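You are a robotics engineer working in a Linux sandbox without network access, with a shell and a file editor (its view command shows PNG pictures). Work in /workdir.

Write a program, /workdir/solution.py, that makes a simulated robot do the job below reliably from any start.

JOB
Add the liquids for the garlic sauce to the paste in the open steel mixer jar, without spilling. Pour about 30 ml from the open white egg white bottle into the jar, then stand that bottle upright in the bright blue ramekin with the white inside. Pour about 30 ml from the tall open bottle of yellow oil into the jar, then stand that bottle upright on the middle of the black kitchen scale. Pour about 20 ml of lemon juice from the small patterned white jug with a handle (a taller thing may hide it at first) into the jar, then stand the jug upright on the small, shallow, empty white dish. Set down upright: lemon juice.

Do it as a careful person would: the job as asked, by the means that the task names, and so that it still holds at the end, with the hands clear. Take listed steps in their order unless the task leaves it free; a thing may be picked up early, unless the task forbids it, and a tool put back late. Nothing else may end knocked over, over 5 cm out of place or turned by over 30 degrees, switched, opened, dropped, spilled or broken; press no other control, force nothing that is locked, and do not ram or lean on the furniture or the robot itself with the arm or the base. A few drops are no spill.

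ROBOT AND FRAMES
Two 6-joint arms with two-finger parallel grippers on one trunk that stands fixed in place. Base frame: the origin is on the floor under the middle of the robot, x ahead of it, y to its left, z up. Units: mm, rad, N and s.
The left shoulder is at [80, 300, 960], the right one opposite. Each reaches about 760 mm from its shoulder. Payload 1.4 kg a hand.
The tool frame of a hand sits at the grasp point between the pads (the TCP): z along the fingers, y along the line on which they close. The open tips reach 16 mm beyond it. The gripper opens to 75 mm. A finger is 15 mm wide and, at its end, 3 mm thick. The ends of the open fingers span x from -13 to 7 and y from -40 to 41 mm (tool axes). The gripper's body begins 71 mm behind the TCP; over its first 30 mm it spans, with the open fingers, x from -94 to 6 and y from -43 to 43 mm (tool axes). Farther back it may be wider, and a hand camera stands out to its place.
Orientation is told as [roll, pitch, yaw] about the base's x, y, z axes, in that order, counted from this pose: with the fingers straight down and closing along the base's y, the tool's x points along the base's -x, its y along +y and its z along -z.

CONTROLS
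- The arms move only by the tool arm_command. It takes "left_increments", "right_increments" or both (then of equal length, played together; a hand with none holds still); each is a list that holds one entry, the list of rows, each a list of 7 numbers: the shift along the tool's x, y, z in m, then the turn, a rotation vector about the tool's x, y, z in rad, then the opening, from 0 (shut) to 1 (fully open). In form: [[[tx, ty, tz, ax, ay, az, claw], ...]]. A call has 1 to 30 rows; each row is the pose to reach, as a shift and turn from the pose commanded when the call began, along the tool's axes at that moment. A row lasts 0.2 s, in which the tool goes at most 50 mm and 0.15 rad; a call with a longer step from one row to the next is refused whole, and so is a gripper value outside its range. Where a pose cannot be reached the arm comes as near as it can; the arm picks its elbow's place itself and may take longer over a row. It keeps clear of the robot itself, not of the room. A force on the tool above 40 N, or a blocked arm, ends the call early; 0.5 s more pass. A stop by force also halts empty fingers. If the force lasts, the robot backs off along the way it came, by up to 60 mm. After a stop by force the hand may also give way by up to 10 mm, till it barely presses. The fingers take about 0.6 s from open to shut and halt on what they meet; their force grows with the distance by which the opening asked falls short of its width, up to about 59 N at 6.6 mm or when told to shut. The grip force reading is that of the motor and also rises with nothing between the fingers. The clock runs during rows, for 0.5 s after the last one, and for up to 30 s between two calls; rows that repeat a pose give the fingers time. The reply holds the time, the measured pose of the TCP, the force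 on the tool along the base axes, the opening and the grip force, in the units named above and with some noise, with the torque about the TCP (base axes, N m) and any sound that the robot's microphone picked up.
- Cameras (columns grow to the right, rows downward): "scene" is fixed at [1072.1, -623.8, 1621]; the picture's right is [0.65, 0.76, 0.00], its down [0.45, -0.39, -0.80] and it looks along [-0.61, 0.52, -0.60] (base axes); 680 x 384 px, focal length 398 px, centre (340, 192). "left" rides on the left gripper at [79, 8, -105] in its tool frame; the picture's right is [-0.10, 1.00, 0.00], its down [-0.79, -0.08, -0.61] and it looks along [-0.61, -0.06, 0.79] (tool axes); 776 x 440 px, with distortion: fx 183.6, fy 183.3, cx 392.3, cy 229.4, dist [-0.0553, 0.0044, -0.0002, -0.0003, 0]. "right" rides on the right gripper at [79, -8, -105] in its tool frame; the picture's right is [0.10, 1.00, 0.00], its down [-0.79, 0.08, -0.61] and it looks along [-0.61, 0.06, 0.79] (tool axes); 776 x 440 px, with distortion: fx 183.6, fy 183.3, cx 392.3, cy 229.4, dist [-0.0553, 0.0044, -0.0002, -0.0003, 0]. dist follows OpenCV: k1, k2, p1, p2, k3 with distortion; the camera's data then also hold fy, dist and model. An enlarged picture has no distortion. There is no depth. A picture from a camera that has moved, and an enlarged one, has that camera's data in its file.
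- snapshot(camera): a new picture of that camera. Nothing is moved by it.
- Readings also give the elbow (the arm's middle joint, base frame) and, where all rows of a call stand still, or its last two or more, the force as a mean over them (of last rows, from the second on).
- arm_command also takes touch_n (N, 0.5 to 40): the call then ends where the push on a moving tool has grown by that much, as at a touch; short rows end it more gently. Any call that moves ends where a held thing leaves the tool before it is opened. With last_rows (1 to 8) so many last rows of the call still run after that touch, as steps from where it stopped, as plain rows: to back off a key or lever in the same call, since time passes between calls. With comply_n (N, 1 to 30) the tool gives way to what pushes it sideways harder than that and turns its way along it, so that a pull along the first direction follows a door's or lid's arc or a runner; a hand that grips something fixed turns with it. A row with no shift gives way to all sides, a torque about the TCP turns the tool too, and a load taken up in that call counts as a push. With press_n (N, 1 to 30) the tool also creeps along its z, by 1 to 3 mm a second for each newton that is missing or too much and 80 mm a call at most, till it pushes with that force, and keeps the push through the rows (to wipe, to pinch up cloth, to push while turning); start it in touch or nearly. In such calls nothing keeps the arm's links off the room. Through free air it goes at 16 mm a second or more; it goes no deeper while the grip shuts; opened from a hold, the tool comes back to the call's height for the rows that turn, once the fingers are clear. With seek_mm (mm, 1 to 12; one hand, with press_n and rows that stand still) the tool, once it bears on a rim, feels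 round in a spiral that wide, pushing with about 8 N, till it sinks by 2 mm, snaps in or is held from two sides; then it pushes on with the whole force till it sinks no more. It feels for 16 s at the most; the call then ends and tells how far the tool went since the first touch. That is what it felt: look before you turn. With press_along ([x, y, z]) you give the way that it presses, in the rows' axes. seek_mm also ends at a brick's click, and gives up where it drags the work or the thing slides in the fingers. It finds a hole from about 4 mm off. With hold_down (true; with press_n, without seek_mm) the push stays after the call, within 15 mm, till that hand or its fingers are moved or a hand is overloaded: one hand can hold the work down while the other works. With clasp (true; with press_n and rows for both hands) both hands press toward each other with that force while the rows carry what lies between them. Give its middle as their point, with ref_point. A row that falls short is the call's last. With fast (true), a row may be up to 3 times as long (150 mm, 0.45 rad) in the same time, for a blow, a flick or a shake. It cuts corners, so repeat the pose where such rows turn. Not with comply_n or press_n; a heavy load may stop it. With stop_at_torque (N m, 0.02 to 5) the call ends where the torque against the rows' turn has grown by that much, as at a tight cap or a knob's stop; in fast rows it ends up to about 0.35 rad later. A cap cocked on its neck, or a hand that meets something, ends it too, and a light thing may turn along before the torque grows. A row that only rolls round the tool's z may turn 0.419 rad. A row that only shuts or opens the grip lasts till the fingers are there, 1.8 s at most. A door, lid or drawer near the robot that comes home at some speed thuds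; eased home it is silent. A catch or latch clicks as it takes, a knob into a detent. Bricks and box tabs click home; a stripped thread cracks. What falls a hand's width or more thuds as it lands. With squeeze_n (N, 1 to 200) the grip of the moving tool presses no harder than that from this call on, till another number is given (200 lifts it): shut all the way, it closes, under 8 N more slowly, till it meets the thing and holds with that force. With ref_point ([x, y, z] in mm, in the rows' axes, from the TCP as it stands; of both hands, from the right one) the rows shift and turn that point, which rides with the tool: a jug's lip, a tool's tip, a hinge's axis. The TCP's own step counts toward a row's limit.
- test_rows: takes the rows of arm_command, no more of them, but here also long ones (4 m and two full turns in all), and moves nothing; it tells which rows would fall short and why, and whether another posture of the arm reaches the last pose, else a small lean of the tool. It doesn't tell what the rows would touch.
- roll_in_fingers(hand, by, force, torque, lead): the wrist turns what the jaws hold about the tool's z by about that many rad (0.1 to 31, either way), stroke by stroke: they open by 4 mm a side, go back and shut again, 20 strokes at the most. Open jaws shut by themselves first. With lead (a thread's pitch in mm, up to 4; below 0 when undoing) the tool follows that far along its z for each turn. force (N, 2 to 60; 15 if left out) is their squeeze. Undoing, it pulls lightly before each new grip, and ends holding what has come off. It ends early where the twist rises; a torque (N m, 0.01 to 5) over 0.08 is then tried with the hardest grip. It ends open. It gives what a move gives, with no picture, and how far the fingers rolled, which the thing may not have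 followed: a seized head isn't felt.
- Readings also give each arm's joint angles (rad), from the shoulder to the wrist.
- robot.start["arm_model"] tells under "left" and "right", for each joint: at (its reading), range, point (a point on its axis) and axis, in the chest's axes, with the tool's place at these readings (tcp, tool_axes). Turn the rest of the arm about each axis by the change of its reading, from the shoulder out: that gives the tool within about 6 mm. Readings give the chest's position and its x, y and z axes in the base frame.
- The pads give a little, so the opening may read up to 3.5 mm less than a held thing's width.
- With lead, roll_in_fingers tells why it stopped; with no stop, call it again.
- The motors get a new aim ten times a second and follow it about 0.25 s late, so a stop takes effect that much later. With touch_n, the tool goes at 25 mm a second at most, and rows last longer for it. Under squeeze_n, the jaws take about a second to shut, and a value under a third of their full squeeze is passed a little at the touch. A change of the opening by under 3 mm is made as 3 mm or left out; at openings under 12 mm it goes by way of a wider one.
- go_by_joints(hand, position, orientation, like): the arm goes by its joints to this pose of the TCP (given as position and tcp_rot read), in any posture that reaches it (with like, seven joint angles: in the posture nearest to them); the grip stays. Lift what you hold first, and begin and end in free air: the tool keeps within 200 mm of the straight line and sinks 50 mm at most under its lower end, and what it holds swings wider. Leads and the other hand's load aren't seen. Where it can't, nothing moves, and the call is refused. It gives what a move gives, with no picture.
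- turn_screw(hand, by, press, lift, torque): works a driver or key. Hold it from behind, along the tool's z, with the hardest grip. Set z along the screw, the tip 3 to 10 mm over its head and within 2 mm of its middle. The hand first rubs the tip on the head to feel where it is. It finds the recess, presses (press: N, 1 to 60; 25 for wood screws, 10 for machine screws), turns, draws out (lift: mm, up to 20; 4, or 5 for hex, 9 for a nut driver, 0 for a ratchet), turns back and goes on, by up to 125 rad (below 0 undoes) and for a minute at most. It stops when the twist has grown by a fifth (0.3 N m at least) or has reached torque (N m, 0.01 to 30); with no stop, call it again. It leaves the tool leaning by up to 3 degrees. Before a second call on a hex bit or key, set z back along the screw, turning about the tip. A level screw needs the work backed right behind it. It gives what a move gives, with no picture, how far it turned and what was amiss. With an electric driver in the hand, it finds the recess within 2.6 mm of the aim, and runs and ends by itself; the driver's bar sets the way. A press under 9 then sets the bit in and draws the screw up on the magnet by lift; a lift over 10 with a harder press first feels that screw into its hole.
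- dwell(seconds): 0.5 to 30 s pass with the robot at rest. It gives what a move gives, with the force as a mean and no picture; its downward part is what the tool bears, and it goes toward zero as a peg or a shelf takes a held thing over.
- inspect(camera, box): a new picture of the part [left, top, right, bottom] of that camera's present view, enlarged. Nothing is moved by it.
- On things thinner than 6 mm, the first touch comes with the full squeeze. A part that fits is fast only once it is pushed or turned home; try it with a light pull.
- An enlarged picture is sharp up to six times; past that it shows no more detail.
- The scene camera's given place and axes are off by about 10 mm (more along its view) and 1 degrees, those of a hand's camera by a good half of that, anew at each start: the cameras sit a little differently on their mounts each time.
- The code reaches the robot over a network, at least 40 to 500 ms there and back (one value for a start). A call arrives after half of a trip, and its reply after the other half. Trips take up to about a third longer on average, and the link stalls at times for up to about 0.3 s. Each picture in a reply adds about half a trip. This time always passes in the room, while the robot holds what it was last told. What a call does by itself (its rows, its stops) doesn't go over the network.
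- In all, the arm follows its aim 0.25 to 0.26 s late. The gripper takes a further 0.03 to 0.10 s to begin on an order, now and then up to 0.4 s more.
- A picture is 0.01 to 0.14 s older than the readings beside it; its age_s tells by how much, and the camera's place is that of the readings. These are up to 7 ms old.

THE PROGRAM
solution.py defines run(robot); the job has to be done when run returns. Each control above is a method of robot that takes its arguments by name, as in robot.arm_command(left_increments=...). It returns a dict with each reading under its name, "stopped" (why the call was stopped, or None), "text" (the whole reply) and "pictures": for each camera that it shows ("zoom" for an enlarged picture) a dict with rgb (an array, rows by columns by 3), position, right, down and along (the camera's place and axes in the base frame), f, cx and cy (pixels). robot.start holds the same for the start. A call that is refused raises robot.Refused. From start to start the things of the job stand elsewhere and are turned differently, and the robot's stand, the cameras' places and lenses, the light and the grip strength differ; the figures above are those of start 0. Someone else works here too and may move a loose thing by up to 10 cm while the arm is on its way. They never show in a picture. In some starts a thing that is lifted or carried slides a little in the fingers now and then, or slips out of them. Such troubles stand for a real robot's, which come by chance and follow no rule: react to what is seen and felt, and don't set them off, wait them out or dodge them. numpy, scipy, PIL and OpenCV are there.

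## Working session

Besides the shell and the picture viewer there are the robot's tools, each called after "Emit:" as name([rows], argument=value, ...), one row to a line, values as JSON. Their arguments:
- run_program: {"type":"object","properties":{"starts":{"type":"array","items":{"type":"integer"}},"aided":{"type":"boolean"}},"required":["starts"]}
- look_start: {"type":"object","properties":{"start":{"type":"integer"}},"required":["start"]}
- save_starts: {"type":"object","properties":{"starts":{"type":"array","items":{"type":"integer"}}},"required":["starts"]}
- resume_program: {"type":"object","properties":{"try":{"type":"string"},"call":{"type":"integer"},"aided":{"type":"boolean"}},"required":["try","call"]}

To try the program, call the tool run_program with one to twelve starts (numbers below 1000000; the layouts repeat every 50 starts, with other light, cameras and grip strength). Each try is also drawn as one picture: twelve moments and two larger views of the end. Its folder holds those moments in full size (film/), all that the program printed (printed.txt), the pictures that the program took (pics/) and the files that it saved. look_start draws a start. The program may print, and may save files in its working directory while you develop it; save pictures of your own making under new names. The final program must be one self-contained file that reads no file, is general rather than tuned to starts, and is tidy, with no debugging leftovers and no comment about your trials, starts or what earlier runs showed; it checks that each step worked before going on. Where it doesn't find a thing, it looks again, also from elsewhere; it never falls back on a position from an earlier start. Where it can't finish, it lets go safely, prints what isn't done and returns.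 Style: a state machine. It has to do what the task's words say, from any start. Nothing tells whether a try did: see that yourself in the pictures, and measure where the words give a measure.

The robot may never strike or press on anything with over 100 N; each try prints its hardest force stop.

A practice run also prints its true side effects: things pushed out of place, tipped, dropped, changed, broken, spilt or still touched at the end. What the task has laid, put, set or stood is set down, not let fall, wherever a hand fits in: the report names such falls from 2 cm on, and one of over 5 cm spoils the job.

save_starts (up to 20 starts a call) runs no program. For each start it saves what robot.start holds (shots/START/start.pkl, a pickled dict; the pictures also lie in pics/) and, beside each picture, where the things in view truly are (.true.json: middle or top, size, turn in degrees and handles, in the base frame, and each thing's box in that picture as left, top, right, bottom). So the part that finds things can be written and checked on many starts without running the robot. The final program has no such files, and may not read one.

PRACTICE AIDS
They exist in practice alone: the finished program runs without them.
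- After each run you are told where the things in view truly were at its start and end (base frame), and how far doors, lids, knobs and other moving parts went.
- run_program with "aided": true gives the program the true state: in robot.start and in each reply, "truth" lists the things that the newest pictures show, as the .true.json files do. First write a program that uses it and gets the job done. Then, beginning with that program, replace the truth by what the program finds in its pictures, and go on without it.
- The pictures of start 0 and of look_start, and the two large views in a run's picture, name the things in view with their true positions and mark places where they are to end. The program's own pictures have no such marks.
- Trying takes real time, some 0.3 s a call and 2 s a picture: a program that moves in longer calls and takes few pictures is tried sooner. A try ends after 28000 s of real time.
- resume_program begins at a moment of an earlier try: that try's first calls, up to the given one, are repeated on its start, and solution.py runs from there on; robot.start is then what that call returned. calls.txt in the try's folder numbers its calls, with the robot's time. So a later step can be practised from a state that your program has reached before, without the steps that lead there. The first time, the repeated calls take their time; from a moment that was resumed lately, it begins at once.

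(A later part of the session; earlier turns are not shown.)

```bash
cd /workdir && cat solution.py dev/harness.py dev/build.py dev/t_log.py dev/util.py dev/mont.py dev/t_plan.py dev/t_search.py; ls runs; du -sh runs; df -h . | tail -1
```

```text
import sys; sys.path.insert(0,'/workdir/dev')
from harness import *
class Dev(Job):
    def survey(self):
        n=super().survey(); compare(self,self.L)
        for k,e in self.world.calibration.errors.items(): print('   ',k,e/([DEG]*6+[1]*6+[DEG]*3 if k!='scene' else [1]*3+[DEG]*3))
        return n
    def pour(self):
        self.to_pour.remove(self.thing.name)
        self.rig.move(self.arm,self.way.tools(np.linspace(0,self.vessel.dry_tilt*0.8,5)))
        w=self.rig.other(self.arm); v=self.rig.picture(w.hand)
        m=self.world.spot(self.thing,v,IN_FINGERS,14); self.note('watched',m.score,m.seen,difference(m.pose,self.thing.pose)/[1,1,1,DEG,DEG,DEG])
        self.rig.move(self.arm,self.way.tools(np.linspace(self.vessel.dry_tilt*0.8,0,5)))
        return self.carry_to_goal
    def release(self):
        n=super().release(); self.rig.picture('scene'); compare(self,self.L); return n
def run(robot): main(robot,Dev)
"""Development wrapper: logs every call, prints notes, compares with the truth."""
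import sys, time, pickle, traceback
import sol
from sol import *
from util import true_pose, NAMES
np.set_printoptions(precision=1, suppress=True, linewidth=200)
def fmt(w):
    if isinstance(w,(float,np.floating)): return f'{w:.2f}'
    if isinstance(w,list): return '['+' '.join(map(fmt,w))+']'
    return str(w)
class Logged:
    def __init__(s,robot):
        s.robot=robot; s.start=robot.start; s.log=[]; s.truth={}; s.Refused=robot.Refused; s.n=0; s.keep('start',{},robot.start)
    def keep(s,name,kw,r):
        for t in r.get('truth') or []: s.truth[t['name']]=t
        s.log.append(dict(name=name,kw=kw,r={k:(v if k!='pictures' else {c:{a:b for a,b in p.items() if a!='rgb'} for c,p in v.items()}) for k,v in r.items() if k!='text'}))
    def __getattr__(s,name):
        def call(**kw):
            r=getattr(s.robot,name)(**kw); s.n+=1; s.keep(name,kw,r)
            if r.get('stopped'): print(s.n,'   STOPPED',r['stopped'])
            for k in r:
                if 'out of reach' in k or 'short' in k: print(s.n,'   ',k,r[k])
            return r
        return call
def note_to(L):
    def note(*w): print(f'{L.n:3d}',' '.join(map(fmt,w)),flush=True)
    return note
def compare(job,L):
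    known=[t for t in job.world.others() if NAMES.get(t.name) in L.truth]
    if not known: return
    E=np.array([difference(t.pose,true_pose(L.truth,t.name)) for t in known]); m=np.median(E[:,:2],0)
    print('   vs truth: shift',m,' '.join(f'{t.name}{e[:2]-m}'+(f'{e[5]/DEG:.0f}d' if t.shape.turnable else '') for t,e in zip(known,E)),'missing',[t.name for t in job.things.values() if t.pose is None])
def main(robot,cls):
    out=sys.stdout; sys.stdout=open('notes.txt','w',1); L=Logged(robot); t0=time.time(); World.note=staticmethod(note_to(L))
    job=cls(L); job.L=L
    try: job.run()
    except Exception as e: traceback.print_exc(file=sys.stdout); print('ERROR',repr(e)[:200],file=out)
    pickle.dump(dict(log=L.log,errors=job.world.calibration.errors,extra=getattr(job,'extra',None)),open('log.pkl','wb'))
    import resource; print('sim',job.rig.time,'real',round(time.time()-t0),'MB',resource.getrusage(0).ru_maxrss//1024,file=out); sys.stdout=out
import glob,sys
src=''.join(open(f).read() for f in sorted(glob.glob('/workdir/src/*.py'))).rstrip()+'\n'
open('/workdir/dev/sol.py','w').write(src)
if len(sys.argv)>1: open('/workdir/solution.py','w').write(src)
from util import *
import sys
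L=pickle.load(open(sys.argv[1]+'/log.pkl','rb'))['log']; h=sys.argv[2]
cmd=forward(h,joint_angles(L[0]['r'],h))
for n,e in enumerate(L):
    k=h+'_increments'
    if k in e['kw']:
        r=np.array(e['kw'][k][0]); cmd=cmd@pose(turn(r[-1,3:6]),r[-1,:3]*1000); q=joint_angles(e['r'],h)
        print(n,len(r),round(r[-1,6],2),e['r']['t'],(inverse(h,cmd)[0]-q)/DEG,difference(cmd,forward(h,q))/[1,1,1,DEG,DEG,DEG],e['r'][h+'_ft_force'])
from sol import *
from data import *
from mont import mont
import time
np.set_printoptions(precision=2, suppress=True, linewidth=170)
NAMES={'egg':'egg white bottle','oil':'oil bottle','jug':'lemon juice jug','jar':'steel mixer jar','ramekin':'ramekin','dish':'dip dish','scale':'kitchen scale'}
def true_pose(truth,k):
    t=truth[NAMES[k]]; c=np.array(t['centre'],float); yaw=math.radians(t['yaw']); c[2]=t['foot_top_z'][0]
    if k=='jar': c-=polar(16.,yaw)
    if k=='jug': c-=polar(15.,yaw); yaw+=math.pi
    if k=='scale': yaw+=math.pi/2
    return pose(rot(Z,yaw),c)
def draw(view,items,scale=1,crop=None,step=2.5):
    im=view.rgb[...,::-1].copy()
    if crop is not None: x0,y0,x1,y1=crop; im=im[y0:y1,x0:x1]
    else: x0=y0=0
    im=cv2.resize(im,None,fx=scale,fy=scale,interpolation=cv2.INTER_CUBIC)
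    for shape,T,*col in items:
        rows=shape.edges(apply(inv(T),view.eye),step); uv=view.pixels(apply(T,rows[:,:3]))
        for p in (uv-[x0,y0]+0.5)*scale-0.5:
            if np.abs(p).max()<5000: cv2.circle(im,tuple(np.round(p*4).astype(int)),4,col[0] if col else (0,0,255),-1,cv2.LINE_AA,2)
    return im
def closeup(view,shape,T,size=420,step=3,extra=()):
    rows=shape.edges(apply(inv(T),view.eye),3); uv=view.pixels(apply(T,rows[:,:3]))
    c=(uv.min(0)+uv.max(0))/2; r=(uv.max(0)-uv.min(0)).max()*0.58+3
    x0,y0=np.maximum(c-r,0).astype(int); x1,y1=np.minimum(c+r,view.size).astype(int)
    if x1<=x0+2 or y1<=y0+2: return np.zeros((size,size,3),np.uint8)
    im=draw(view,[(shape,T),*extra],size/(2*r+1),(x0,y0,x1,y1),step)
    return im if view.camera=='scene' else im[::-1,::-1].copy()
import sys, glob, numpy as np, cv2
def mont(files, cols=2, out='pics/a.png', scale=1.0, crop=None, label=True):
    ims=[cv2.imread(f) if isinstance(f,str) else f for f in files]
    if crop: ims=[i[crop[1]:crop[3],crop[0]:crop[2]] for i in ims]
    if scale!=1: ims=[cv2.resize(i,None,fx=scale,fy=scale,interpolation=cv2.INTER_AREA if scale<1 else cv2.INTER_CUBIC) for i in ims]
    H=max(i.shape[0] for i in ims); W=max(i.shape[1] for i in ims)
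    rows=(len(ims)+cols-1)//cols
    M=np.zeros((rows*H,cols*W,3),np.uint8)
    for k,i in enumerate(ims):
        y,x=k//cols*H,k%cols*W
        M[y:y+i.shape[0],x:x+i.shape[1]]=i
        if label and isinstance(files[k],str): cv2.putText(M,files[k].split('/')[-1][:-4][:9],(x+2,y+12),0,0.4,(0,255,255),1)
    cv2.imwrite(out,M)
if __name__=='__main__':
    run=sorted(glob.glob(f'runs/{sys.argv[1]}*'))[-1]
    ids=[]
    for a in sys.argv[2].split(','):
        if '-' in a:
            p=a.split('-'); ids+=range(int(p[0]),int(p[1])+1,int(p[2]) if len(p)>2 else 1)
        else: ids.append(int(a))
    files=[f for i in ids for f in sorted(glob.glob(f'{run}/pics/{i:03d}_*.png'))]
    mont(files,int(sys.argv[3]) if len(sys.argv)>3 else 2,scale=float(sys.argv[4]) if len(sys.argv)>4 else 1,crop=eval(sys.argv[5]) if len(sys.argv)>5 else None)
from util import *
import sys
class Fake:
    def __init__(s,start): s.start=start
def rig_of(n):
    s,tr=load_shot(n); g=Rig(Fake(s))
    for k,th in g.world.things.items():
        if NAMES[k] in tr: th.pose=true_pose(tr,k)
    for h,a in g.arms.items(): a.q=inverse(h,pose(heading(-0.2*SIDE[h],42*DEG),[380,330*SIDE[h],1190]))[0]
    return g
if __name__=='__main__':
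  for n in range(int(sys.argv[1]),int(sys.argv[2])):
    g=rig_of(n); T=g.world.things
    if any(t.pose is None for t in T.values()): print(n,'incomplete',[t.name for t in T.values() if t.pose is None]); continue
    for k,v in VESSELS.items():
        t0=time.time(); a=g.arms['left' if k=='egg' else 'right']; th=T[k]; q0=a.q
        m,b,d=grasps(g,a,th); G=grip_pose(th,b,d); gp,cost=pushed_handle(th,b); ih=inv(G)@gp
        sp0=Space(g,a,(th,)); room=sp0.room_along([drawn_back(G,85),G,*lift_off(a,G)])
        sp=Space(g,a,(),th,ih,60); pm,p=best_pour(sp,T['jar']); lm,st=best_placing(g,a,th,ih,T[v.goal]); t1=time.time()
        P=p.tools(np.array([0,v.steepest*.85]))
        r=[Space(g,a).route(a.tool,drawn_back(G,85)),sp.route(lift_off(a,G)[1],P[0]),sp.route(P[0],raised(st@inv(ih),70))]
        out=azimuth(th.pose[:3,3]-arm_base(a.hand))
        print(n,k,th.pose[:2,3].round(),T['jar'].pose[:2,3].round() if k=='egg' else '',f'm{m:.0f} sw{(b-out)/DEG:.0f} dip{d/DEG:.0f} room{room:.0f} push{cost:.0f} | pour m{pm:.0f} az{p.bearing/DEG:.0f} a{wrap(p.spin-azimuth(inv(ih)[:3,2]))/DEG:.0f} n{p.nearer} h{p.higher} lip{apply(P[1]@ih,p.lip)[2]-1071:.0f} | place m{lm:.0f} | routes',[None if x is None else round(max(T_[2,3] for T_ in x)) for x in r],f'{t1-t0:.1f} {time.time()-t1:.1f}')
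        th.pose=st
from t_views import *
for s in map(int,sys.argv[1:]):
    V,tr=views_of(s); W=World(load_shot(s)[0]); C=W.calibration; t=time.time()
    for v in V:
        if not v.zoom: C.take_bearings(v)
    C.adjust(V,[]); print(s,'bearings',round(time.time()-t,1),[(v.pose-v.true)[:3,3].round() for v in V if v.camera!='scene' and not v.zoom][:2])
    for n,k in enumerate(['jar','oil','egg','ramekin','scale','dish','jug']):
        t=time.time(); T=true_pose(tr,k); th=W.things[k]
        ok=W.find(th,V,2 if n<3 else 1); t1=time.time(); W.refine(th,V) if n>2 else 0; t2=time.time(); C.adjust(V,W.others())
        print('  ',k,ok,round(t1-t,1),round(t2-t1,1),round(time.time()-t2,1),' '.join(f'[{e:.2f} n{n_} {m:.2f} d{np.linalg.norm(p-T[:3,3]):.0f}]' for e,n_,m,p in th.debug))
    for th in W.others(): W.refine(th,V)
    C.adjust(V,W.others())
    E=np.array([difference(th.pose,true_pose(tr,th.name))[[0,1,5]] for th in W.others()]); m=np.median(E[:,:2],0)
    print('   shift',m,' '.join(f'{th.name} {(e[:2]-m).round(1)} {e[2]/DEG*(th.name in "jar jug scale"):.0f}' for th,e in zip(W.others(),E)))
    print('   cams',np.array([(v.pose-v.true)[:3,3]-[*m,0] for v in V if v.camera!='scene' and not v.zoom]).round(1).tolist())
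003_start0
004_start0
005_start0
006_start0
007_start0
008_start0
009_start0
010_start0
011_start0
012_start0
013_start0
014_start0
014_start13
014_start19
014_start22
014_start6
014_start9
015_start0
016_start0
016_start13
016_start22
016_start9
270M	runs
/dev/vda        252G  1.9G   80G   3% /
```

```bash
cd /workdir && python3 dev/build.py && python3 -c "import sys; sys.path.insert(0,'dev'); import sol; print('ok')"
```

```text
ok
```

Emit:
run_program(starts=[0,9,13,22], aided=true)

```text
start 0: the program ran to its end; ended at 61 s after 31 calls; force stops 0; side effects: egg white bottle is still touched; picture: runs/017_start0/film.png
truly, at the start (base frame, mm): egg white bottle middle [506.0, 76.0, 969.0], turned -94.0 degrees; steel mixer jar middle [654.0, -20.0, 986.0], turned -180.0 degrees; ramekin middle [509.0, 238.0, 923.0], turned 171.0 degrees; oil bottle middle [620.0, -162.0, 1009.0], turned 151.0 degrees; kitchen scale pan top [598.0, -350.0, 918.0], turned -90.0 degrees; lemon juice jug middle [730.0, -225.0, 940.0], turned -90.0 degrees; dip dish middle [494.0, -175.0, 913.0], turned -171.0 degrees; kitchen scale tare button middle [494.0, -405.0, 919.0], slid to -0.0 (shut 0.0, open 2.0); kitchen scale middle [580.0, -350.0, 909.0], turned -90.0 degrees; egg white bottle cap middle [550.0, 350.0, 908.0], turned -90.0 degrees; lid clip middle [510.0, 591.0, 918.0], turned to 0.0 degrees (shut 0.0, open 95.0); top drawer middle [689.0, -58.0, 779.0], slid to 0.0 (shut 0.0, open 475.0); lid clip middle [636.0, 534.0, 918.0], turned to 0.0 degrees (shut 0.0, open 95.0); salt pot middle [750.0, -515.0, 920.0], turned -90.0 degrees; domed lid middle [590.0, 600.0, 950.0], turned -90.0 degrees; small feed cap middle [590.0, 600.0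, 1004.0], turned -90.0 degrees
truly, at the end (base frame, mm): egg white bottle middle [494.0, 80.0, 1001.0], turned -94.0 degrees; steel mixer jar middle [654.0, -20.0, 986.0], turned -180.0 degrees; ramekin middle [509.0, 238.0, 923.0], turned 171.0 degrees; oil bottle middle [620.0, -162.0, 1009.0], turned 151.0 degrees; kitchen scale pan top [598.0, -350.0, 918.0], turned -90.0 degrees; lemon juice jug middle [730.0, -225.0, 940.0], turned -90.0 degrees; dip dish middle [494.0, -175.0, 913.0], turned -171.0 degrees; speed dial middle [762.0, 103.0, 970.0], turned to 0.0 degrees (shut 0.0, open 120.0); egg white bottle cap middle [550.0, 350.0, 908.0], turned -90.0 degrees; overload reset button middle [795.0, 89.0, 1032.0], slid to -0.0 (shut 0.0, open 3.0); kitchen scale tare button middle [494.0, -405.0, 919.0], slid to -0.0 (shut 0.0, open 2.0); top drawer middle [689.0, -58.0, 779.0], slid to 0.0 (shut 0.0, open 475.0); kitchen scale middle [580.0, -350.0, 909.0], turned -90.0 degrees; mixer grinder middle [850.0, 150.0, 998.0], turned -90.0 degrees; drive coupler middle [850.0, 150.0, 1075.0], turned to -0.0 degrees (shut 0.0, open 360.0); brown kitchen towel middle [886.0, 186.0, 966.0], its own corners [[1042.0, 72.0, 903.0], [740.0, 302.0, 903.0], [759.0, 128.0, 1031.0], [846.0, 44.0, 1002.0]], 40% lying open
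truly, parts that move: kitchen scale tare button slides from 0 (shut) to 2 (open) mm: -0 at the start, -0 to -0 on the way, -0 at the end; lid clip turns from 0 (shut) to 95 (open) degrees: 0 at the start, 0 to 0 on the way, 0 at the end; top drawer slides from 0 (shut) to 475 (open) mm: 0 at the start, 0 to 0 on the way, 0 at the end; lid clip turns from 0 (shut) to 95 (open) degrees: 0 at the start, 0 to 0 on the way, 0 at the end; speed dial turns from 0 (shut) to 120 (open) degrees: 0 at the start, 0 to 0 on the way, 0 at the end; overload reset button slides from 0 (shut) to 3 (open) mm: -0 at the start, -0 to -0 on the way, -0 at the end; lid clip turns from 0 (shut) to 95 (open) degrees: 0 at the start, 0 to 0 on the way, 0 at the end; drive coupler turns from 0 (shut) to 360 (open) degrees: -0 at the start, -0 to -0 on the way, -0 at the end
ERROR Failed('no free way for the right hand')
sim 60.6 real 168 MB 375

start 9: the program ran to its end; ended at 62 s after 31 calls; force stops 0; side effects: egg white bottle is still touched; picture: runs/017_start9/film.png
truly, at the start (base frame, mm): egg white bottle middle [390.0, 174.0, 969.0], turned -60.0 degrees; steel mixer jar middle [459.0, 19.0, 986.0], turned -175.0 degrees; ramekin middle [530.0, 264.0, 923.0], turned 166.0 degrees; oil bottle middle [527.0, -132.0, 1009.0], turned -89.0 degrees; kitchen scale pan top [498.0, -350.0, 918.0], turned -90.0 degrees; lemon juice jug middle [643.0, -205.0, 940.0], turned -97.0 degrees; dip dish middle [397.0, -173.0, 913.0], turned 44.0 degrees; kitchen scale tare button middle [394.0, -405.0, 919.0], slid to -0.0 (shut 0.0, open 2.0); egg white bottle cap middle [450.0, 350.0, 908.0], turned -90.0 degrees; kitchen scale middle [480.0, -350.0,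 909.0], turned -90.0 degrees; lid clip middle [410.0, 591.0, 918.0], turned to 0.0 degrees (shut 0.0, open 95.0); lid clip middle [536.0, 534.0, 918.0], turned to 0.0 degrees (shut 0.0, open 95.0); domed lid middle [490.0, 600.0, 950.0], turned -90.0 degrees; small feed cap middle [490.0, 600.0, 1004.0], turned -90.0 degrees; top drawer middle [589.0, -58.0, 779.0], slid to 0.0 (shut 0.0, open 475.0); salt pot middle [650.0, -515.0, 920.0], turned -90.0 degrees
truly, at the end (base frame, mm): egg white bottle middle [375.0, 178.0, 995.0], turned -56.0 degrees; steel mixer jar middle [459.0, 19.0, 986.0], turned -175.0 degrees; ramekin middle [530.0, 264.0, 923.0], turned 166.0 degrees; oil bottle middle [527.0, -132.0, 1009.0], turned -89.0 degrees; kitchen scale pan top [498.0, -350.0, 918.0], turned -90.0 degrees; lemon juice jug middle [643.0, -205.0, 940.0], turned -97.0 degrees; dip dish middle [397.0, -173.0, 913.0], turned 44.0 degrees; egg white bottle cap middle [450.0, 350.0, 908.0], turned -90.0 degrees; speed dial middle [662.0, 103.0, 970.0], turned to 0.0 degrees (shut 0.0, open 120.0); kitchen scale tare button middle [394.0, -405.0, 919.0], slid to -0.0 (shut 0.0, open 2.0); kitchen scale middle [480.0, -350.0, 909.0], turned -90.0 degrees; overload reset button middle [695.0, 89.0, 1032.0], slid to -0.0 (shut 0.0, open 3.0); mixer grinder middle [750.0, 150.0, 998.0], turned -90.0 degrees; drive coupler middle [750.0, 150.0, 1075.0], turned to -0.0 degrees (shut 0.0, open 360.0); top drawer middle [589.0, -58.0, 779.0], slid to 0.0 (shut 0.0, open 475.0); lid clip middle [536.0, 534.0, 918.0], turned to 0.0 degrees (shut 0.0, open 95.0)
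truly, parts that move: kitchen scale tare button slides from 0 (shut) to 2 (open) mm: -0 at the start, -0 to -0 on the way, -0 at the end; lid clip turns from 0 (shut) to 95 (open) degrees: 0 at the start, 0 to 0 on the way, 0 at the end; lid clip turns from 0 (shut) to 95 (open) degrees: 0 at the start, 0 to 0 on the way, 0 at the end; top drawer slides from 0 (shut) to 475 (open) mm: 0 at the start, 0 to 0 on the way, 0 at the end; speed dial turns from 0 (shut) to 120 (open) degrees: 0 at the start, 0 to 0 on the way, 0 at the end; lid clip turns from 0 (shut) to 95 (open) degrees: 0 at the start, 0 to 0 on the way, 0 at the end; drive coupler turns from 0 (shut) to 360 (open) degrees: -0 at the start, -0 to -0 on the way, -0 at the end; overload reset button slides from 0 (shut) to 3 (open) mm: -0 at the start, -0 to -0 on the way, -0 at the end
ERROR Failed('no free way for the right hand')
sim 61.6 real 173 MB 372

start 13: the program ran to its end; ended at 184 s after 112 calls; force stops 0; side effects: none; picture: runs/017_start13/film.png
truly, at the start (base frame, mm): egg white bottle middle [571.0, 164.0, 969.0], turned 155.0 degrees; steel mixer jar middle [607.0, -2.0, 986.0], turned -3.0 degrees; ramekin middle [655.0, 343.0, 923.0], turned 94.0 degrees; oil bottle middle [622.0, -179.0, 1009.0], turned 140.0 degrees; kitchen scale pan top [598.0, -350.0, 918.0], turned -90.0 degrees; lemon juice jug middle [730.0, -225.0, 940.0], turned -90.0 degrees; dip dish middle [502.0, -169.0, 913.0], turned 96.0 degrees; egg white bottle cap middle [550.0, 350.0, 908.0], turned -90.0 degrees; kitchen scale middle [580.0, -350.0, 909.0], turned -90.0 degrees; lid clip middle [510.0, 591.0, 918.0], turned to 0.0 degrees (shut 0.0, open 95.0); lid clip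 middle [636.0, 534.0, 918.0], turned to 0.0 degrees (shut 0.0, open 95.0); domed lid middle [590.0, 600.0, 950.0], turned -90.0 degrees; small feed cap middle [590.0, 600.0, 1004.0], turned -90.0 degrees; top drawer middle [689.0, -58.0, 779.0], slid to 0.0 (shut 0.0, open 475.0); salt pot middle [750.0, -515.0, 920.0], turned -90.0 degrees; speed dial middle [762.0, 103.0, 970.0], turned to 0.0 degrees (shut 0.0, open 120.0)
truly, at the end (base frame, mm): egg white bottle middle [662.0, 347.0, 977.0], turned 170.0 degrees; steel mixer jar middle [607.0, -2.0, 986.0], turned -3.0 degrees; ramekin middle [655.0, 343.0, 923.0], turned 94.0 degrees; oil bottle middle [604.0, -350.0, 1027.0], turned 130.0 degrees; kitchen scale pan top [598.0, -350.0, 918.0], turned -90.0 degrees; lemon juice jug middle [519.0, -176.0, 948.0], turned -38.0 degrees; dip dish middle [502.0, -169.0, 913.0], turned 96.0 degrees; kitchen scale tare button middle [494.0, -405.0, 919.0], slid to -0.0 (shut 0.0, open 2.0); egg white bottle cap middle [550.0, 350.0, 908.0], turned -90.0 degrees; kitchen scale middle [580.0, -350.0, 909.0], turned -90.0 degrees; lid clip middle [510.0, 591.0, 918.0], turned to 0.0 degrees (shut 0.0, open 95.0); small feed cap middle [590.0, 600.0, 1004.0], turned -90.0 degrees; domed lid middle [590.0, 600.0, 950.0], turned -90.0 degrees; lid clip middle [636.0, 534.0, 918.0], turned to 0.0 degrees (shut 0.0, open 95.0)
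truly, parts that move: lid clip turns from 0 (shut) to 95 (open) degrees: 0 at the start, 0 to 0 on the way, 0 at the end; lid clip turns from 0 (shut) to 95 (open) degrees: 0 at the start, 0 to 0 on the way, 0 at the end; top drawer slides from 0 (shut) to 475 (open) mm: 0 at the start, 0 to 0 on the way, 0 at the end; speed dial turns from 0 (shut) to 120 (open) degrees: 0 at the start, 0 to 0 on the way, 0 at the end; kitchen scale tare button slides from 0 (shut) to 2 (open) mm: -0 at the start, -0 to -0 on the way, -0 at the end; overload reset button slides from 0 (shut) to 3 (open) mm: -0 at the start, -0 to -0 on the way, -0 at the end; drive coupler turns from 0 (shut) to 360 (open) degrees: -0 at the start, -0 to -0 on the way, -0 at the end; lid clip turns from 0 (shut) to 95 (open) degrees: 0 at the start, 0 to 0 on the way, 0 at the end
sim 184.2 real 398 MB 370

start 22: the program ran to its end; ended at 201 s after 110 calls; force stops 0; side effects: none; picture: runs/017_start22/film.png
truly, at the start (base frame, mm): egg white bottle middle [590.0, 248.0, 969.0], turned -148.0 degrees; steel mixer jar middle [554.0, 80.0, 986.0], turned -180.0 degrees; ramekin middle [441.0, 302.0, 923.0], turned 105.0 degrees; oil bottle middle [506.0, -92.0, 1009.0], turned 76.0 degrees; kitchen scale pan top [498.0, -250.0, 918.0], turned -90.0 degrees; lemon juice jug middle [630.0, -92.0, 940.0], turned 164.0 degrees; dip dish middle [410.0, -40.0, 913.0], turned -90.0 degrees; kitchen scale middle [480.0, -250.0, 909.0], turned -90.0 degrees; egg white bottle cap middle [450.0, 450.0, 908.0], turned -90.0 degrees; salt pot middle [650.0, -415.0, 920.0], turned -90.0 degrees; speed dial middle [662.0, 203.0, 970.0], turned to 0.0 degrees (shut 0.0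, open 120.0); top drawer middle [589.0, 42.0, 779.0], slid to 0.0 (shut 0.0, open 475.0); lid clip middle [410.0, 691.0, 918.0], turned to 0.0 degrees (shut 0.0, open 95.0); lid clip middle [536.0, 634.0, 918.0], turned to 0.0 degrees (shut 0.0, open 95.0); domed lid middle [490.0, 700.0, 950.0], turned -90.0 degrees; clean floral bowl middle [680.0, -540.0, 928.0], turned -90.0 degrees
truly, at the end (base frame, mm): egg white bottle middle [451.0, 301.0, 977.0], turned -142.0 degrees; steel mixer jar middle [554.0, 80.0, 986.0], turned -180.0 degrees; ramekin middle [441.0, 302.0, 923.0], turned 105.0 degrees; oil bottle middle [502.0, -251.0, 1027.0], turned 77.0 degrees; kitchen scale pan top [498.0, -250.0, 918.0], turned -90.0 degrees; lemon juice jug middle [402.0, -37.0, 948.0], turned -166.0 degrees; dip dish middle [410.0, -40.0, 913.0], turned -90.0 degrees; kitchen scale tare button middle [394.0, -305.0, 919.0], slid to -0.0 (shut 0.0, open 2.0); egg white bottle cap middle [450.0, 450.0, 908.0], turned -90.0 degrees; kitchen scale middle [480.0, -250.0, 909.0], turned -90.0 degrees; speed dial middle [662.0, 203.0, 970.0], turned to 0.0 degrees (shut 0.0, open 120.0); salt pot middle [650.0, -415.0, 920.0], turned -90.0 degrees; overload reset button middle [695.0, 189.0, 1032.0], slid to -0.0 (shut 0.0, open 3.0); small feed cap middle [490.0, 700.0, 1004.0], turned -90.0 degrees; drive coupler middle [750.0, 250.0, 1075.0], turned to -0.0 degrees (shut 0.0, open 360.0); lid clip middle [410.0, 691.0, 918.0], turned to 0.0 degrees (shut 0.0, open 95.0)
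truly, parts that move: speed dial turns from 0 (shut) to 120 (open) degrees: 0 at the start, 0 to 0 on the way, 0 at the end; top drawer slides from 0 (shut) to 475 (open) mm: 0 at the start, 0 to 0 on the way, 0 at the end; lid clip turns from 0 (shut) to 95 (open) degrees: 0 at the start, 0 to 0 on the way, 0 at the end; lid clip turns from 0 (shut) to 95 (open) degrees: 0 at the start, 0 to 0 on the way, 0 at the end; drive coupler turns from 0 (shut) to 360 (open) degrees: -0 at the start, -0 to -0 on the way, -0 at the end; kitchen scale tare button slides from 0 (shut) to 2 (open) mm: -0 at the start, -0 to -0 on the way, -0 at the end; overload reset button slides from 0 (shut) to 3 (open) mm: -0 at the start, -0 to -0 on the way, -0 at the end; lid clip turns from 0 (shut) to 95 (open) degrees: 0 at the start, 0 to 0 on the way, 0 at the end
sim 200.7 real 420 MB 380
```

```bash
cd /workdir && cat runs/017_start13/notes.txt; echo; cat runs/017_start22/notes.txt; echo; tail -22 runs/017_start0/notes.txt | head -12
```

```text
  0 STATE survey 0.00
15     left hand out of reach, approached as far as the arm can row 17 (row 17: joint 4 at its end (1 is at the shoulder); short by 3.0 mm and 0.035 rad)
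15     right hand out of reach, approached as far as the arm can row 17 (row 17: joint 4 at its end (1 is at the shoulder); short by 3.0 mm and 0.035 rad)
 20 find jar 4.99 [0.58 0.54 0.65 0.69 0.72 0.63 0.63 0.71 0.52 0.59 0.71 0.67 0.60 0.57 0.66 0.62]
 20 find oil 2.33 [0.50 0.36 0.46 0.51 0.62 0.61 0.27 0.35 0.52 0.63 0.41 0.50 0.48 0.55]
 20 find egg 2.88 [0.43 0.45 0.54 0.46 0.58 0.62 0.66 0.39 0.54 0.22 0.49 0.39 0.52 0.49 0.61]
 20 find ramekin 2.18 [0.64 0.36 0.55 0.36 0.43 0.71 0.64 0.20 0.33 0.41 0.68 0.51]
 20 find scale 4.42 [0.86 0.61 0.71 0.80 0.85 0.86 0.87 0.79 0.82 0.79 0.93 0.90]
 20 find dish 4.45 [0.67 0.41 0.69 0.62 0.89 0.85 0.82 0.78 0.90 0.73 0.56 0.72 0.94]
 20 find jug 1.48 [0.47 0.49 0.56 0.60 0.62 0.44 0.51]
   vs truth: shift [ 7.9 -1.1] egg[-0.8  2.1] oil[ 1.4 -0.4] jug[ 0.9 -0.8]-1d jar[0.  0.7]1d ramekin[0.6 1.9] dish[-0.3  0. ] scale[-0.4 -1.5]0d missing []
    left [-1.3  0.6  0.2 -0.7 -2.2  1.  -2.9  0.5  3.5  2.9  6.2 -1.6  0.5 -0.2  0.1]
    right [-0.   0.3  0.6  1.4  1.7 -1.8  9.7  3.6  4.  -4.6  1.5  4.4  0.1 -0.4 -0.6]
    scene [ 5.5  7.6 13.5 -0.5  0.8  0.6]
 20 STATE choose 19.30
 20 STATE approach 19.30
 20 grip 27.00 [-14.6  31. ]
 22 sight egg 0.58 1.00 [-1.7  0.2  0.2 -0.1 -0.1  0. ]
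 22 STATE reach_in 51.90
 25 sight egg 0.52 0.80 [-1.1  1.8 -0.5  0.2  0.2 -0. ]
 27 STATE close 58.40
 30 held 0.64 0.75 [-0.4  0.9  0.8  0.8  0.3  0. ] 1.38 53.90
 30 STATE carry_to_jar 62.30
 30 pour 19.30 -119.23 0 0
 33 held 0.58 0.77 [ 0.2 -0.1 -2.1 -0.7 -0.8 -0. ] 0.99 53.60
 33 sight jar 0.67 0.61 [ 2.6 -3.6  0.4 -0.3 -0.8  0. ]
 33 STATE pour 67.90
 35 watched 0.43 0.26 [ 1.2 -2.1 -0.2 -0.4  0.5 -0. ]
 36 STATE carry_to_goal 73.80
 38 held 0.58 0.85 [ 2.1  0.  -4.7  0.1 -1.8 -0. ] 1.17 53.60
 38 sight ramekin 0.59 0.64 [-4.3  8.3 -0.8 -0.1 -0.1  0. ]
 38 STATE set_down 77.30
 43 over [ 1.   0.5  4.7 -0.1  0.   0.5]
 44 at [ 2.1  1.9  2.5  0.2 -0.6 -0.1]
 45 down [ 2.9 -0.3  1.4  0.  -1.2  0.2] [-0.1  0.2 -0.2  1.2 -0.2 -0.2]
 45 STATE release 86.90
 48 sight egg 0.45 0.86 [ 6.6  0.1  2.2  0.2  0.1 -0. ]
   vs truth: shift [ 7.6 -1.5] egg[-3.8  6.7] oil[1.7 0. ] jug[ 1.2 -0.4]-1d jar[ 2.9 -2.5]1d ramekin[-3.4 10.6] dish[0.  0.4] scale[-0.  -1.1]0d missing []
 49 STATE choose 91.10
 49 STATE approach 91.10
 49 grip 25.00 [11.8 33. ]
 51 sight oil 0.59 1.00 [-2.  -3.5  1.2  0.1  0.2 -0. ]
 51 STATE reach_in 95.00
 56 sight oil 0.47 0.79 [ 1.6  3.6  2.9  0.1  0.4 -0. ]
 58 STATE close 103.10
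 61 held 0.60 0.65 [-4.7 -0.1  0.5 -1.7  5.7  0. ] 2.35 61.10
 61 STATE carry_to_jar 107.50
 61 pour 19.65 118.56 0 0
 64 held 0.47 0.67 [ 3.4  2.7  1.2  2.8 -2.8 -0. ] 1.87 59.80
 64 sight jar 0.67 0.38 [-0.8  7.6  3.3  0.7 -0.4 -0.8]
 64 STATE pour 114.20
 66 watched 0.24 0.68 [-1.5 -0.  -1.9  1.   0.1  0. ]
 67 STATE carry_to_goal 120.50
 69 held 0.58 0.71 [-11.    0.4  -7.9   0.1   6.   -0. ] 2.00 59.50
 69 sight scale 0.98 0.29 [-1.8 -4.7  2.  -0.4 -0.1 -0.1]
 69 STATE set_down 124.10
 76 over [ 0.6 -2.8  8.8 -0.1 -0.5 -0.7]
 77 at [ 1.2  0.5  2.3  0.  -0.4  0.5]
 78 down [ 0.8 -0.4  1.5 -0.1 -1.2  0.6] [ 0.2  0.5 -0.6  1.3  0.8  0.3]
 78 STATE release 135.40
 81 sight oil 0.60 0.87 [ 5.8  1.8  2.2 -0.6  0.6  0. ]
   vs truth: shift [ 5.7 -1.1] egg[-1.9  6.2] oil[-3.2 -4.5] jug[ 3.1 -0.8]-1d jar[4.  4.7]-0d ramekin[-1.5 10.2] dish[1.9 0. ] scale[ 0.  -6.3]-0d missing []
 82 STATE choose 139.60
 82 STATE approach 139.60
 82 grip 15.78 [ 0.4 33. ]
 84 sight jug 0.46 1.00 [-3.3 -2.9  0.4 -0.8 -0.2  0.9]
 84 STATE reach_in 143.30
 87 sight jug 0.44 0.96 [ 2.6 -9.4  1.5 -0.4  0.1 -3.6]
 90 STATE close 151.60
 93 held 0.61 0.77 [ 0.1 -0.1  1.8  0.3 -3.4  2.9] 0.10 57.00
 93 STATE carry_to_jar 155.60
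 93 pour 14.51 149.22 15 0
 96 held 0.61 0.77 [-1.3 -0.8 -0.4 -0.8  1.6 -3. ] 1.70 57.00
 96 sight jar 0.65 0.84 [ 0.2 -0.4 -2.   0.8 -0.5 -0.2]
 96 STATE pour 160.70
 98 watched 0.56 0.46 [ 5.2  4.5  0.2 -1.9 -2.  -1.7]
 99 STATE carry_to_goal 165.60
101 held 0.60 0.78 [ 1.2  0.   0.5 -1.1 -1.4 -2.6] 1.91 57.00
101 sight dish 0.63 0.90 [-1.6 -0.7  2.  -0.2  0.1 -0. ]
101 STATE set_down 167.90
104 over [-0.1 -0.8  7.1  0.2 -0.  -0.2]
105 at [ 1.7  1.3  3.4  0.  -1.   0.3]
106 down [ 1.3 -0.9  3.1  0.4 -1.5  0.2] [ 0.3  0.9 -0.7  1.3  0.4  0.2]
106 STATE release 175.00
109 sight jug 0.60 0.93 [ 5.4  2.2  3.  -0.3 -0.1 -1. ]
   vs truth: shift [ 5.7 -1.8] egg[-1.9  6.9] oil[-3.2 -3.8] jug[ 0.5 -0.1]-3d jar[4.2 5. ]-0d ramekin[-1.5 10.9] dish[0.2 0. ] scale[ 0.  -5.6]-0d missing []
110 STATE choose 178.30
110 STATE withdraw 178.30

  0 STATE survey 0.00
15     left hand out of reach, approached as far as the arm can row 16 (row 16: joint 4 at its end (1 is at the shoulder); short by 6.0 mm and 0.087 rad)
20     right hand out of reach, approached as far as the arm can row 6 (row 6: joint 4 at its end (1 is at the shoulder); short by 37.0 mm and 0.07 rad)
 20 find jar 4.06 [0.62 0.64 0.64 0.53 0.55 0.60 0.64 0.69 0.62 0.68 0.55 0.58 0.59 0.54 0.64 0.58]
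 20 find oil 2.90 [0.48 0.43 0.55 0.54 0.61 0.57 0.61 0.50 0.60 0.54 0.61 0.62 0.63]
 20 find egg 2.60 [0.47 0.47 0.60 0.40 0.30 0.66 0.64 0.54 0.66 0.50 0.63 0.46 0.56]
 20 find ramekin 2.84 [0.78 0.58 0.68 0.54 0.61 0.76 0.68 0.63 0.64]
 20 find scale 4.77 [0.84 0.70 0.82 0.84 0.90 0.80 0.80 0.84 0.84 0.96 0.98 0.95]
 20 find dish 2.68 [0.29 0.77 0.85 0.72 0.77 0.37 0.63 0.63 0.65 0.77]
 20 find jug 3.16 [0.50 0.24 0.60 0.63 0.58 0.62 0.64 0.53 0.59 0.61 0.67 0.56 0.67]
   vs truth: shift [ 6.5 -0.3] egg[ 0.  -0.1] oil[0.5 0.2] jug[0.3 0.7]2d jar[0.2 0. ]-0d ramekin[-0.6  0.6] dish[-0.  -0.1] scale[-0.  -1.8]0d missing []
    left [ 0.1  0.3  0.8 -0.1  2.9 -2.1  3.3 -7.   4.1  7.3  3.9 -5.2  0.1 -0.4  0.4]
    right [-1.1  0.5  0.6  0.4 -3.4  0.2  6.7 -5.2  5.8  2.6 -1.8 -1.5  0.4 -0.3 -0.4]
    scene [-2.  -7.8 -1.8  0.5 -0.2 -1.4]
 20 STATE choose 23.10
 20 STATE approach 23.10
 20 grip 24.00 [-5.6 46. ]
 22 sight egg 0.58 0.64 [-4.1  3.4  0.1 -0.  -0.4  0. ]
 22 STATE reach_in 55.50
 27 sight egg 0.60 0.42 [-1.2  2.5  0.6 -0.2 -0.3  0. ]
 30 STATE close 67.00
 33 held 0.66 0.39 [-1.3 -0.3  1.3 -0.8 -0.5  0. ] 3.10 54.60
 33 STATE carry_to_jar 71.20
 33 pour 18.18 -113.10 15 0
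 36 held 0.69 0.40 [-0.3  0.3 -0.   0.3  0.4  0. ] 2.48 54.60
 36 sight jar 0.59 0.73 [ 1.9 -2.9 -0.4 -0.6 -0.2  0.6]
 36 STATE pour 78.00
37     left hand out of reach, approached as far as the arm can row 6 (row 6: the arm can't take that pose from this posture; short by 9.0 mm and 0.035 rad)
 38 watched 0.58 0.55 [-2.8 -7.3  4.3  2.2 -0.6  0. ]
 39 STATE carry_to_goal 84.40
 41 held 0.61 0.40 [ 1.6  1.1 -0.6  1.6 -0.6 -0. ] 2.79 54.60
 41 sight ramekin 0.65 0.84 [-0.5  2.1 -1.  -0.2 -0.2 -0. ]
 41 STATE set_down 87.10
 45 over [-0.4  0.7  6.7  0.3 -0.1  0.1]
 46 at [ 3.9  0.4  4.6 -0.1 -1.2 -0. ]
 47 down [ 3.4  0.1  4.6  0.3 -1.4  0. ] [-0.1  0.5  0.5  0.4 -0.3  0.1]
 47 STATE release 96.30
 50 sight egg 0.36 0.38 [-0.6 -2.   4.1 -0.1  0.4  0. ]
   vs truth: shift [ 6.5 -0.1] egg[-11.1   3.5] oil[0.5 0. ] jug[0.3 0.5]2d jar[ 2.1 -3.2]0d ramekin[-1.1  2.5] dish[-0.  -0.4] scale[ 0. -2.]0d missing []
 51 STATE choose 99.90
 51 STATE approach 99.90
 51 grip 26.53 [10.7 18. ]
 53 sight oil 0.59 1.00 [-1.  -1.2  3.7  0.1  0.6 -0. ]
 53 STATE reach_in 105.10
 56 sight oil 0.63 0.78 [-2.1 -2.2 -0.  -0.1  0.6  0. ]
 57 STATE close 111.50
 60 held 0.65 0.69 [ 0.5 -0.6  0.8 -0.4  0.5  0. ] 2.95 60.90
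 60 STATE carry_to_jar 115.90
 60 pour 19.65 126.00 0 0
 63 held 0.64 0.68 [-0.7  0.1 -0.1  0.1  0.5 -0. ] 2.44 60.90
 63 sight jar 0.63 0.34 [ 2.2  1.3  5.6  0.2 -0.2 -5.2]
 63 STATE pour 122.20
 65 watched 0.28 0.58 [ 2.6 -1.4 -1.   1.8 -0.8  0. ]
 66 STATE carry_to_goal 129.80
 68 held 0.58 0.69 [-0.5 -1.4 -0.7 -0.9 -1.  -0. ] 2.99 59.70
 68 sight scale 0.97 0.29 [ 1.  -2.2  1.9 -0.2  0.1 -0.2]
 68 STATE set_down 133.40
 70 over [-0.9 -0.9  7.  -0.1 -0.1 -0. ]
 71 at [ 1.3  0.9  3.1  0.1 -0.7  0.1]
 72 down [ 1.1 -0.8  2.5  0.3 -1.1 -0.1] [ 0.2  0.4 -0.1  0.8  0.2 -0.2]
 72 STATE release 139.90
 75 sight oil 0.58 0.90 [ 4.7  0.9  1.4 -0.3  0.5  0. ]
   vs truth: shift [ 6.5 -0.5] egg[-11.1   3.8] oil[-1.3 -1.9] jug[0.3 0.8]2d jar[ 4.3 -1.5]-5d ramekin[-1.1  2.8] dish[0. 0.] scale[ 1.  -3.8]0d missing []
 76 STATE choose 144.40
 76 STATE approach 144.40
 76 grip 21.98 [ 5.1 33. ]
 78 sight jug 0.47 1.00 [ 0.2 -4.5  0.2  0.2  0.3 -2. ]
 78 STATE reach_in 150.30
 81 sight jug 0.44 0.86 [-4.7 -0.4  2.4 -0.  -0.3  3.3]
 84 STATE close 158.60
 87 held 0.56 0.87 [  1.2   1.2   2.4   2.7  -3.7 -10.4] 1.55 51.00
 87 STATE carry_to_jar 162.80
 87 pour -39.38 155.97 30 0
 90 held 0.53 0.93 [ 0.5 -1.4 -0.1 -0.8 -3.2 -4.5] 0.52 51.00
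 90 sight jar 0.58 0.71 [-4.1  6.5 -2.9  0.6  0.5 -1.2]
 90 STATE pour 169.60
 92 watched 0.48 0.73 [ 1.1  2.7 -2.4 -4.7  4.  -3.9]
 93 STATE carry_to_goal 175.40
 95 held 0.38 0.93 [ 2.7  2.2 -1.  -1.7 -1.6 -1.3] 2.08 51.00
 95 sight dish 0.68 0.86 [ 0.4  2.8  1.5  0.2 -1.1 -0. ]
 95 STATE set_down 177.90
102 over [ 1.1  1.7  7.   0.4 -0.5  0.2]
103 at [ 2.7  0.4  6.6  0.7 -0.6 -0.4]
104 down [ 0.1  2.6  6.5  1.1 -2.   0.3] [-0.3  1.4 -0.8  1.7 -0.2  0.2]
104 STATE release 190.10
105     right hand out of reach, approached as far as the arm can row 1 (row 1: the arm can't take that pose from this posture; short by 0.0 mm and 0.052 rad)
107 sight jug 0.58 0.87 [ 7.4  5.2  3.4 -0.8  0.7 -5.2]
   vs truth: shift [6.7 2.3] egg[-11.3   1. ] oil[-1.6 -4.7] jug[ 1.  -1.4]-123d jar[0.  2.2]-6d ramekin[-1.3  0. ] dish[0.1 0. ] scale[ 0.8 -6.6]0d missing []
108 STATE choose 194.00
108 STATE withdraw 194.00

 20 STATE choose 17.20
 20 STATE approach 17.20
 20 grip 24.45 [-26.3  25. ]
 22 sight egg 0.51 1.00 [-3.6 -1.6  1.6  0.  -0.3  0. ]
 22 STATE reach_in 49.80
 25 sight egg 0.44 0.87 [-2.2  3.9 -0.8  0.7  1.1  0. ]
 28 STATE close 56.60
 31 held 0.61 0.80 [ 2.3 -0.1  1.7  0.8  0.6  0. ] 1.64 54.80
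 31 STATE carry_to_jar 60.60
 31 pour 13.75 -117.57 30 0
Traceback (most recent call last):
  File "/workdir/dev/harness.py", line 36, in main
```

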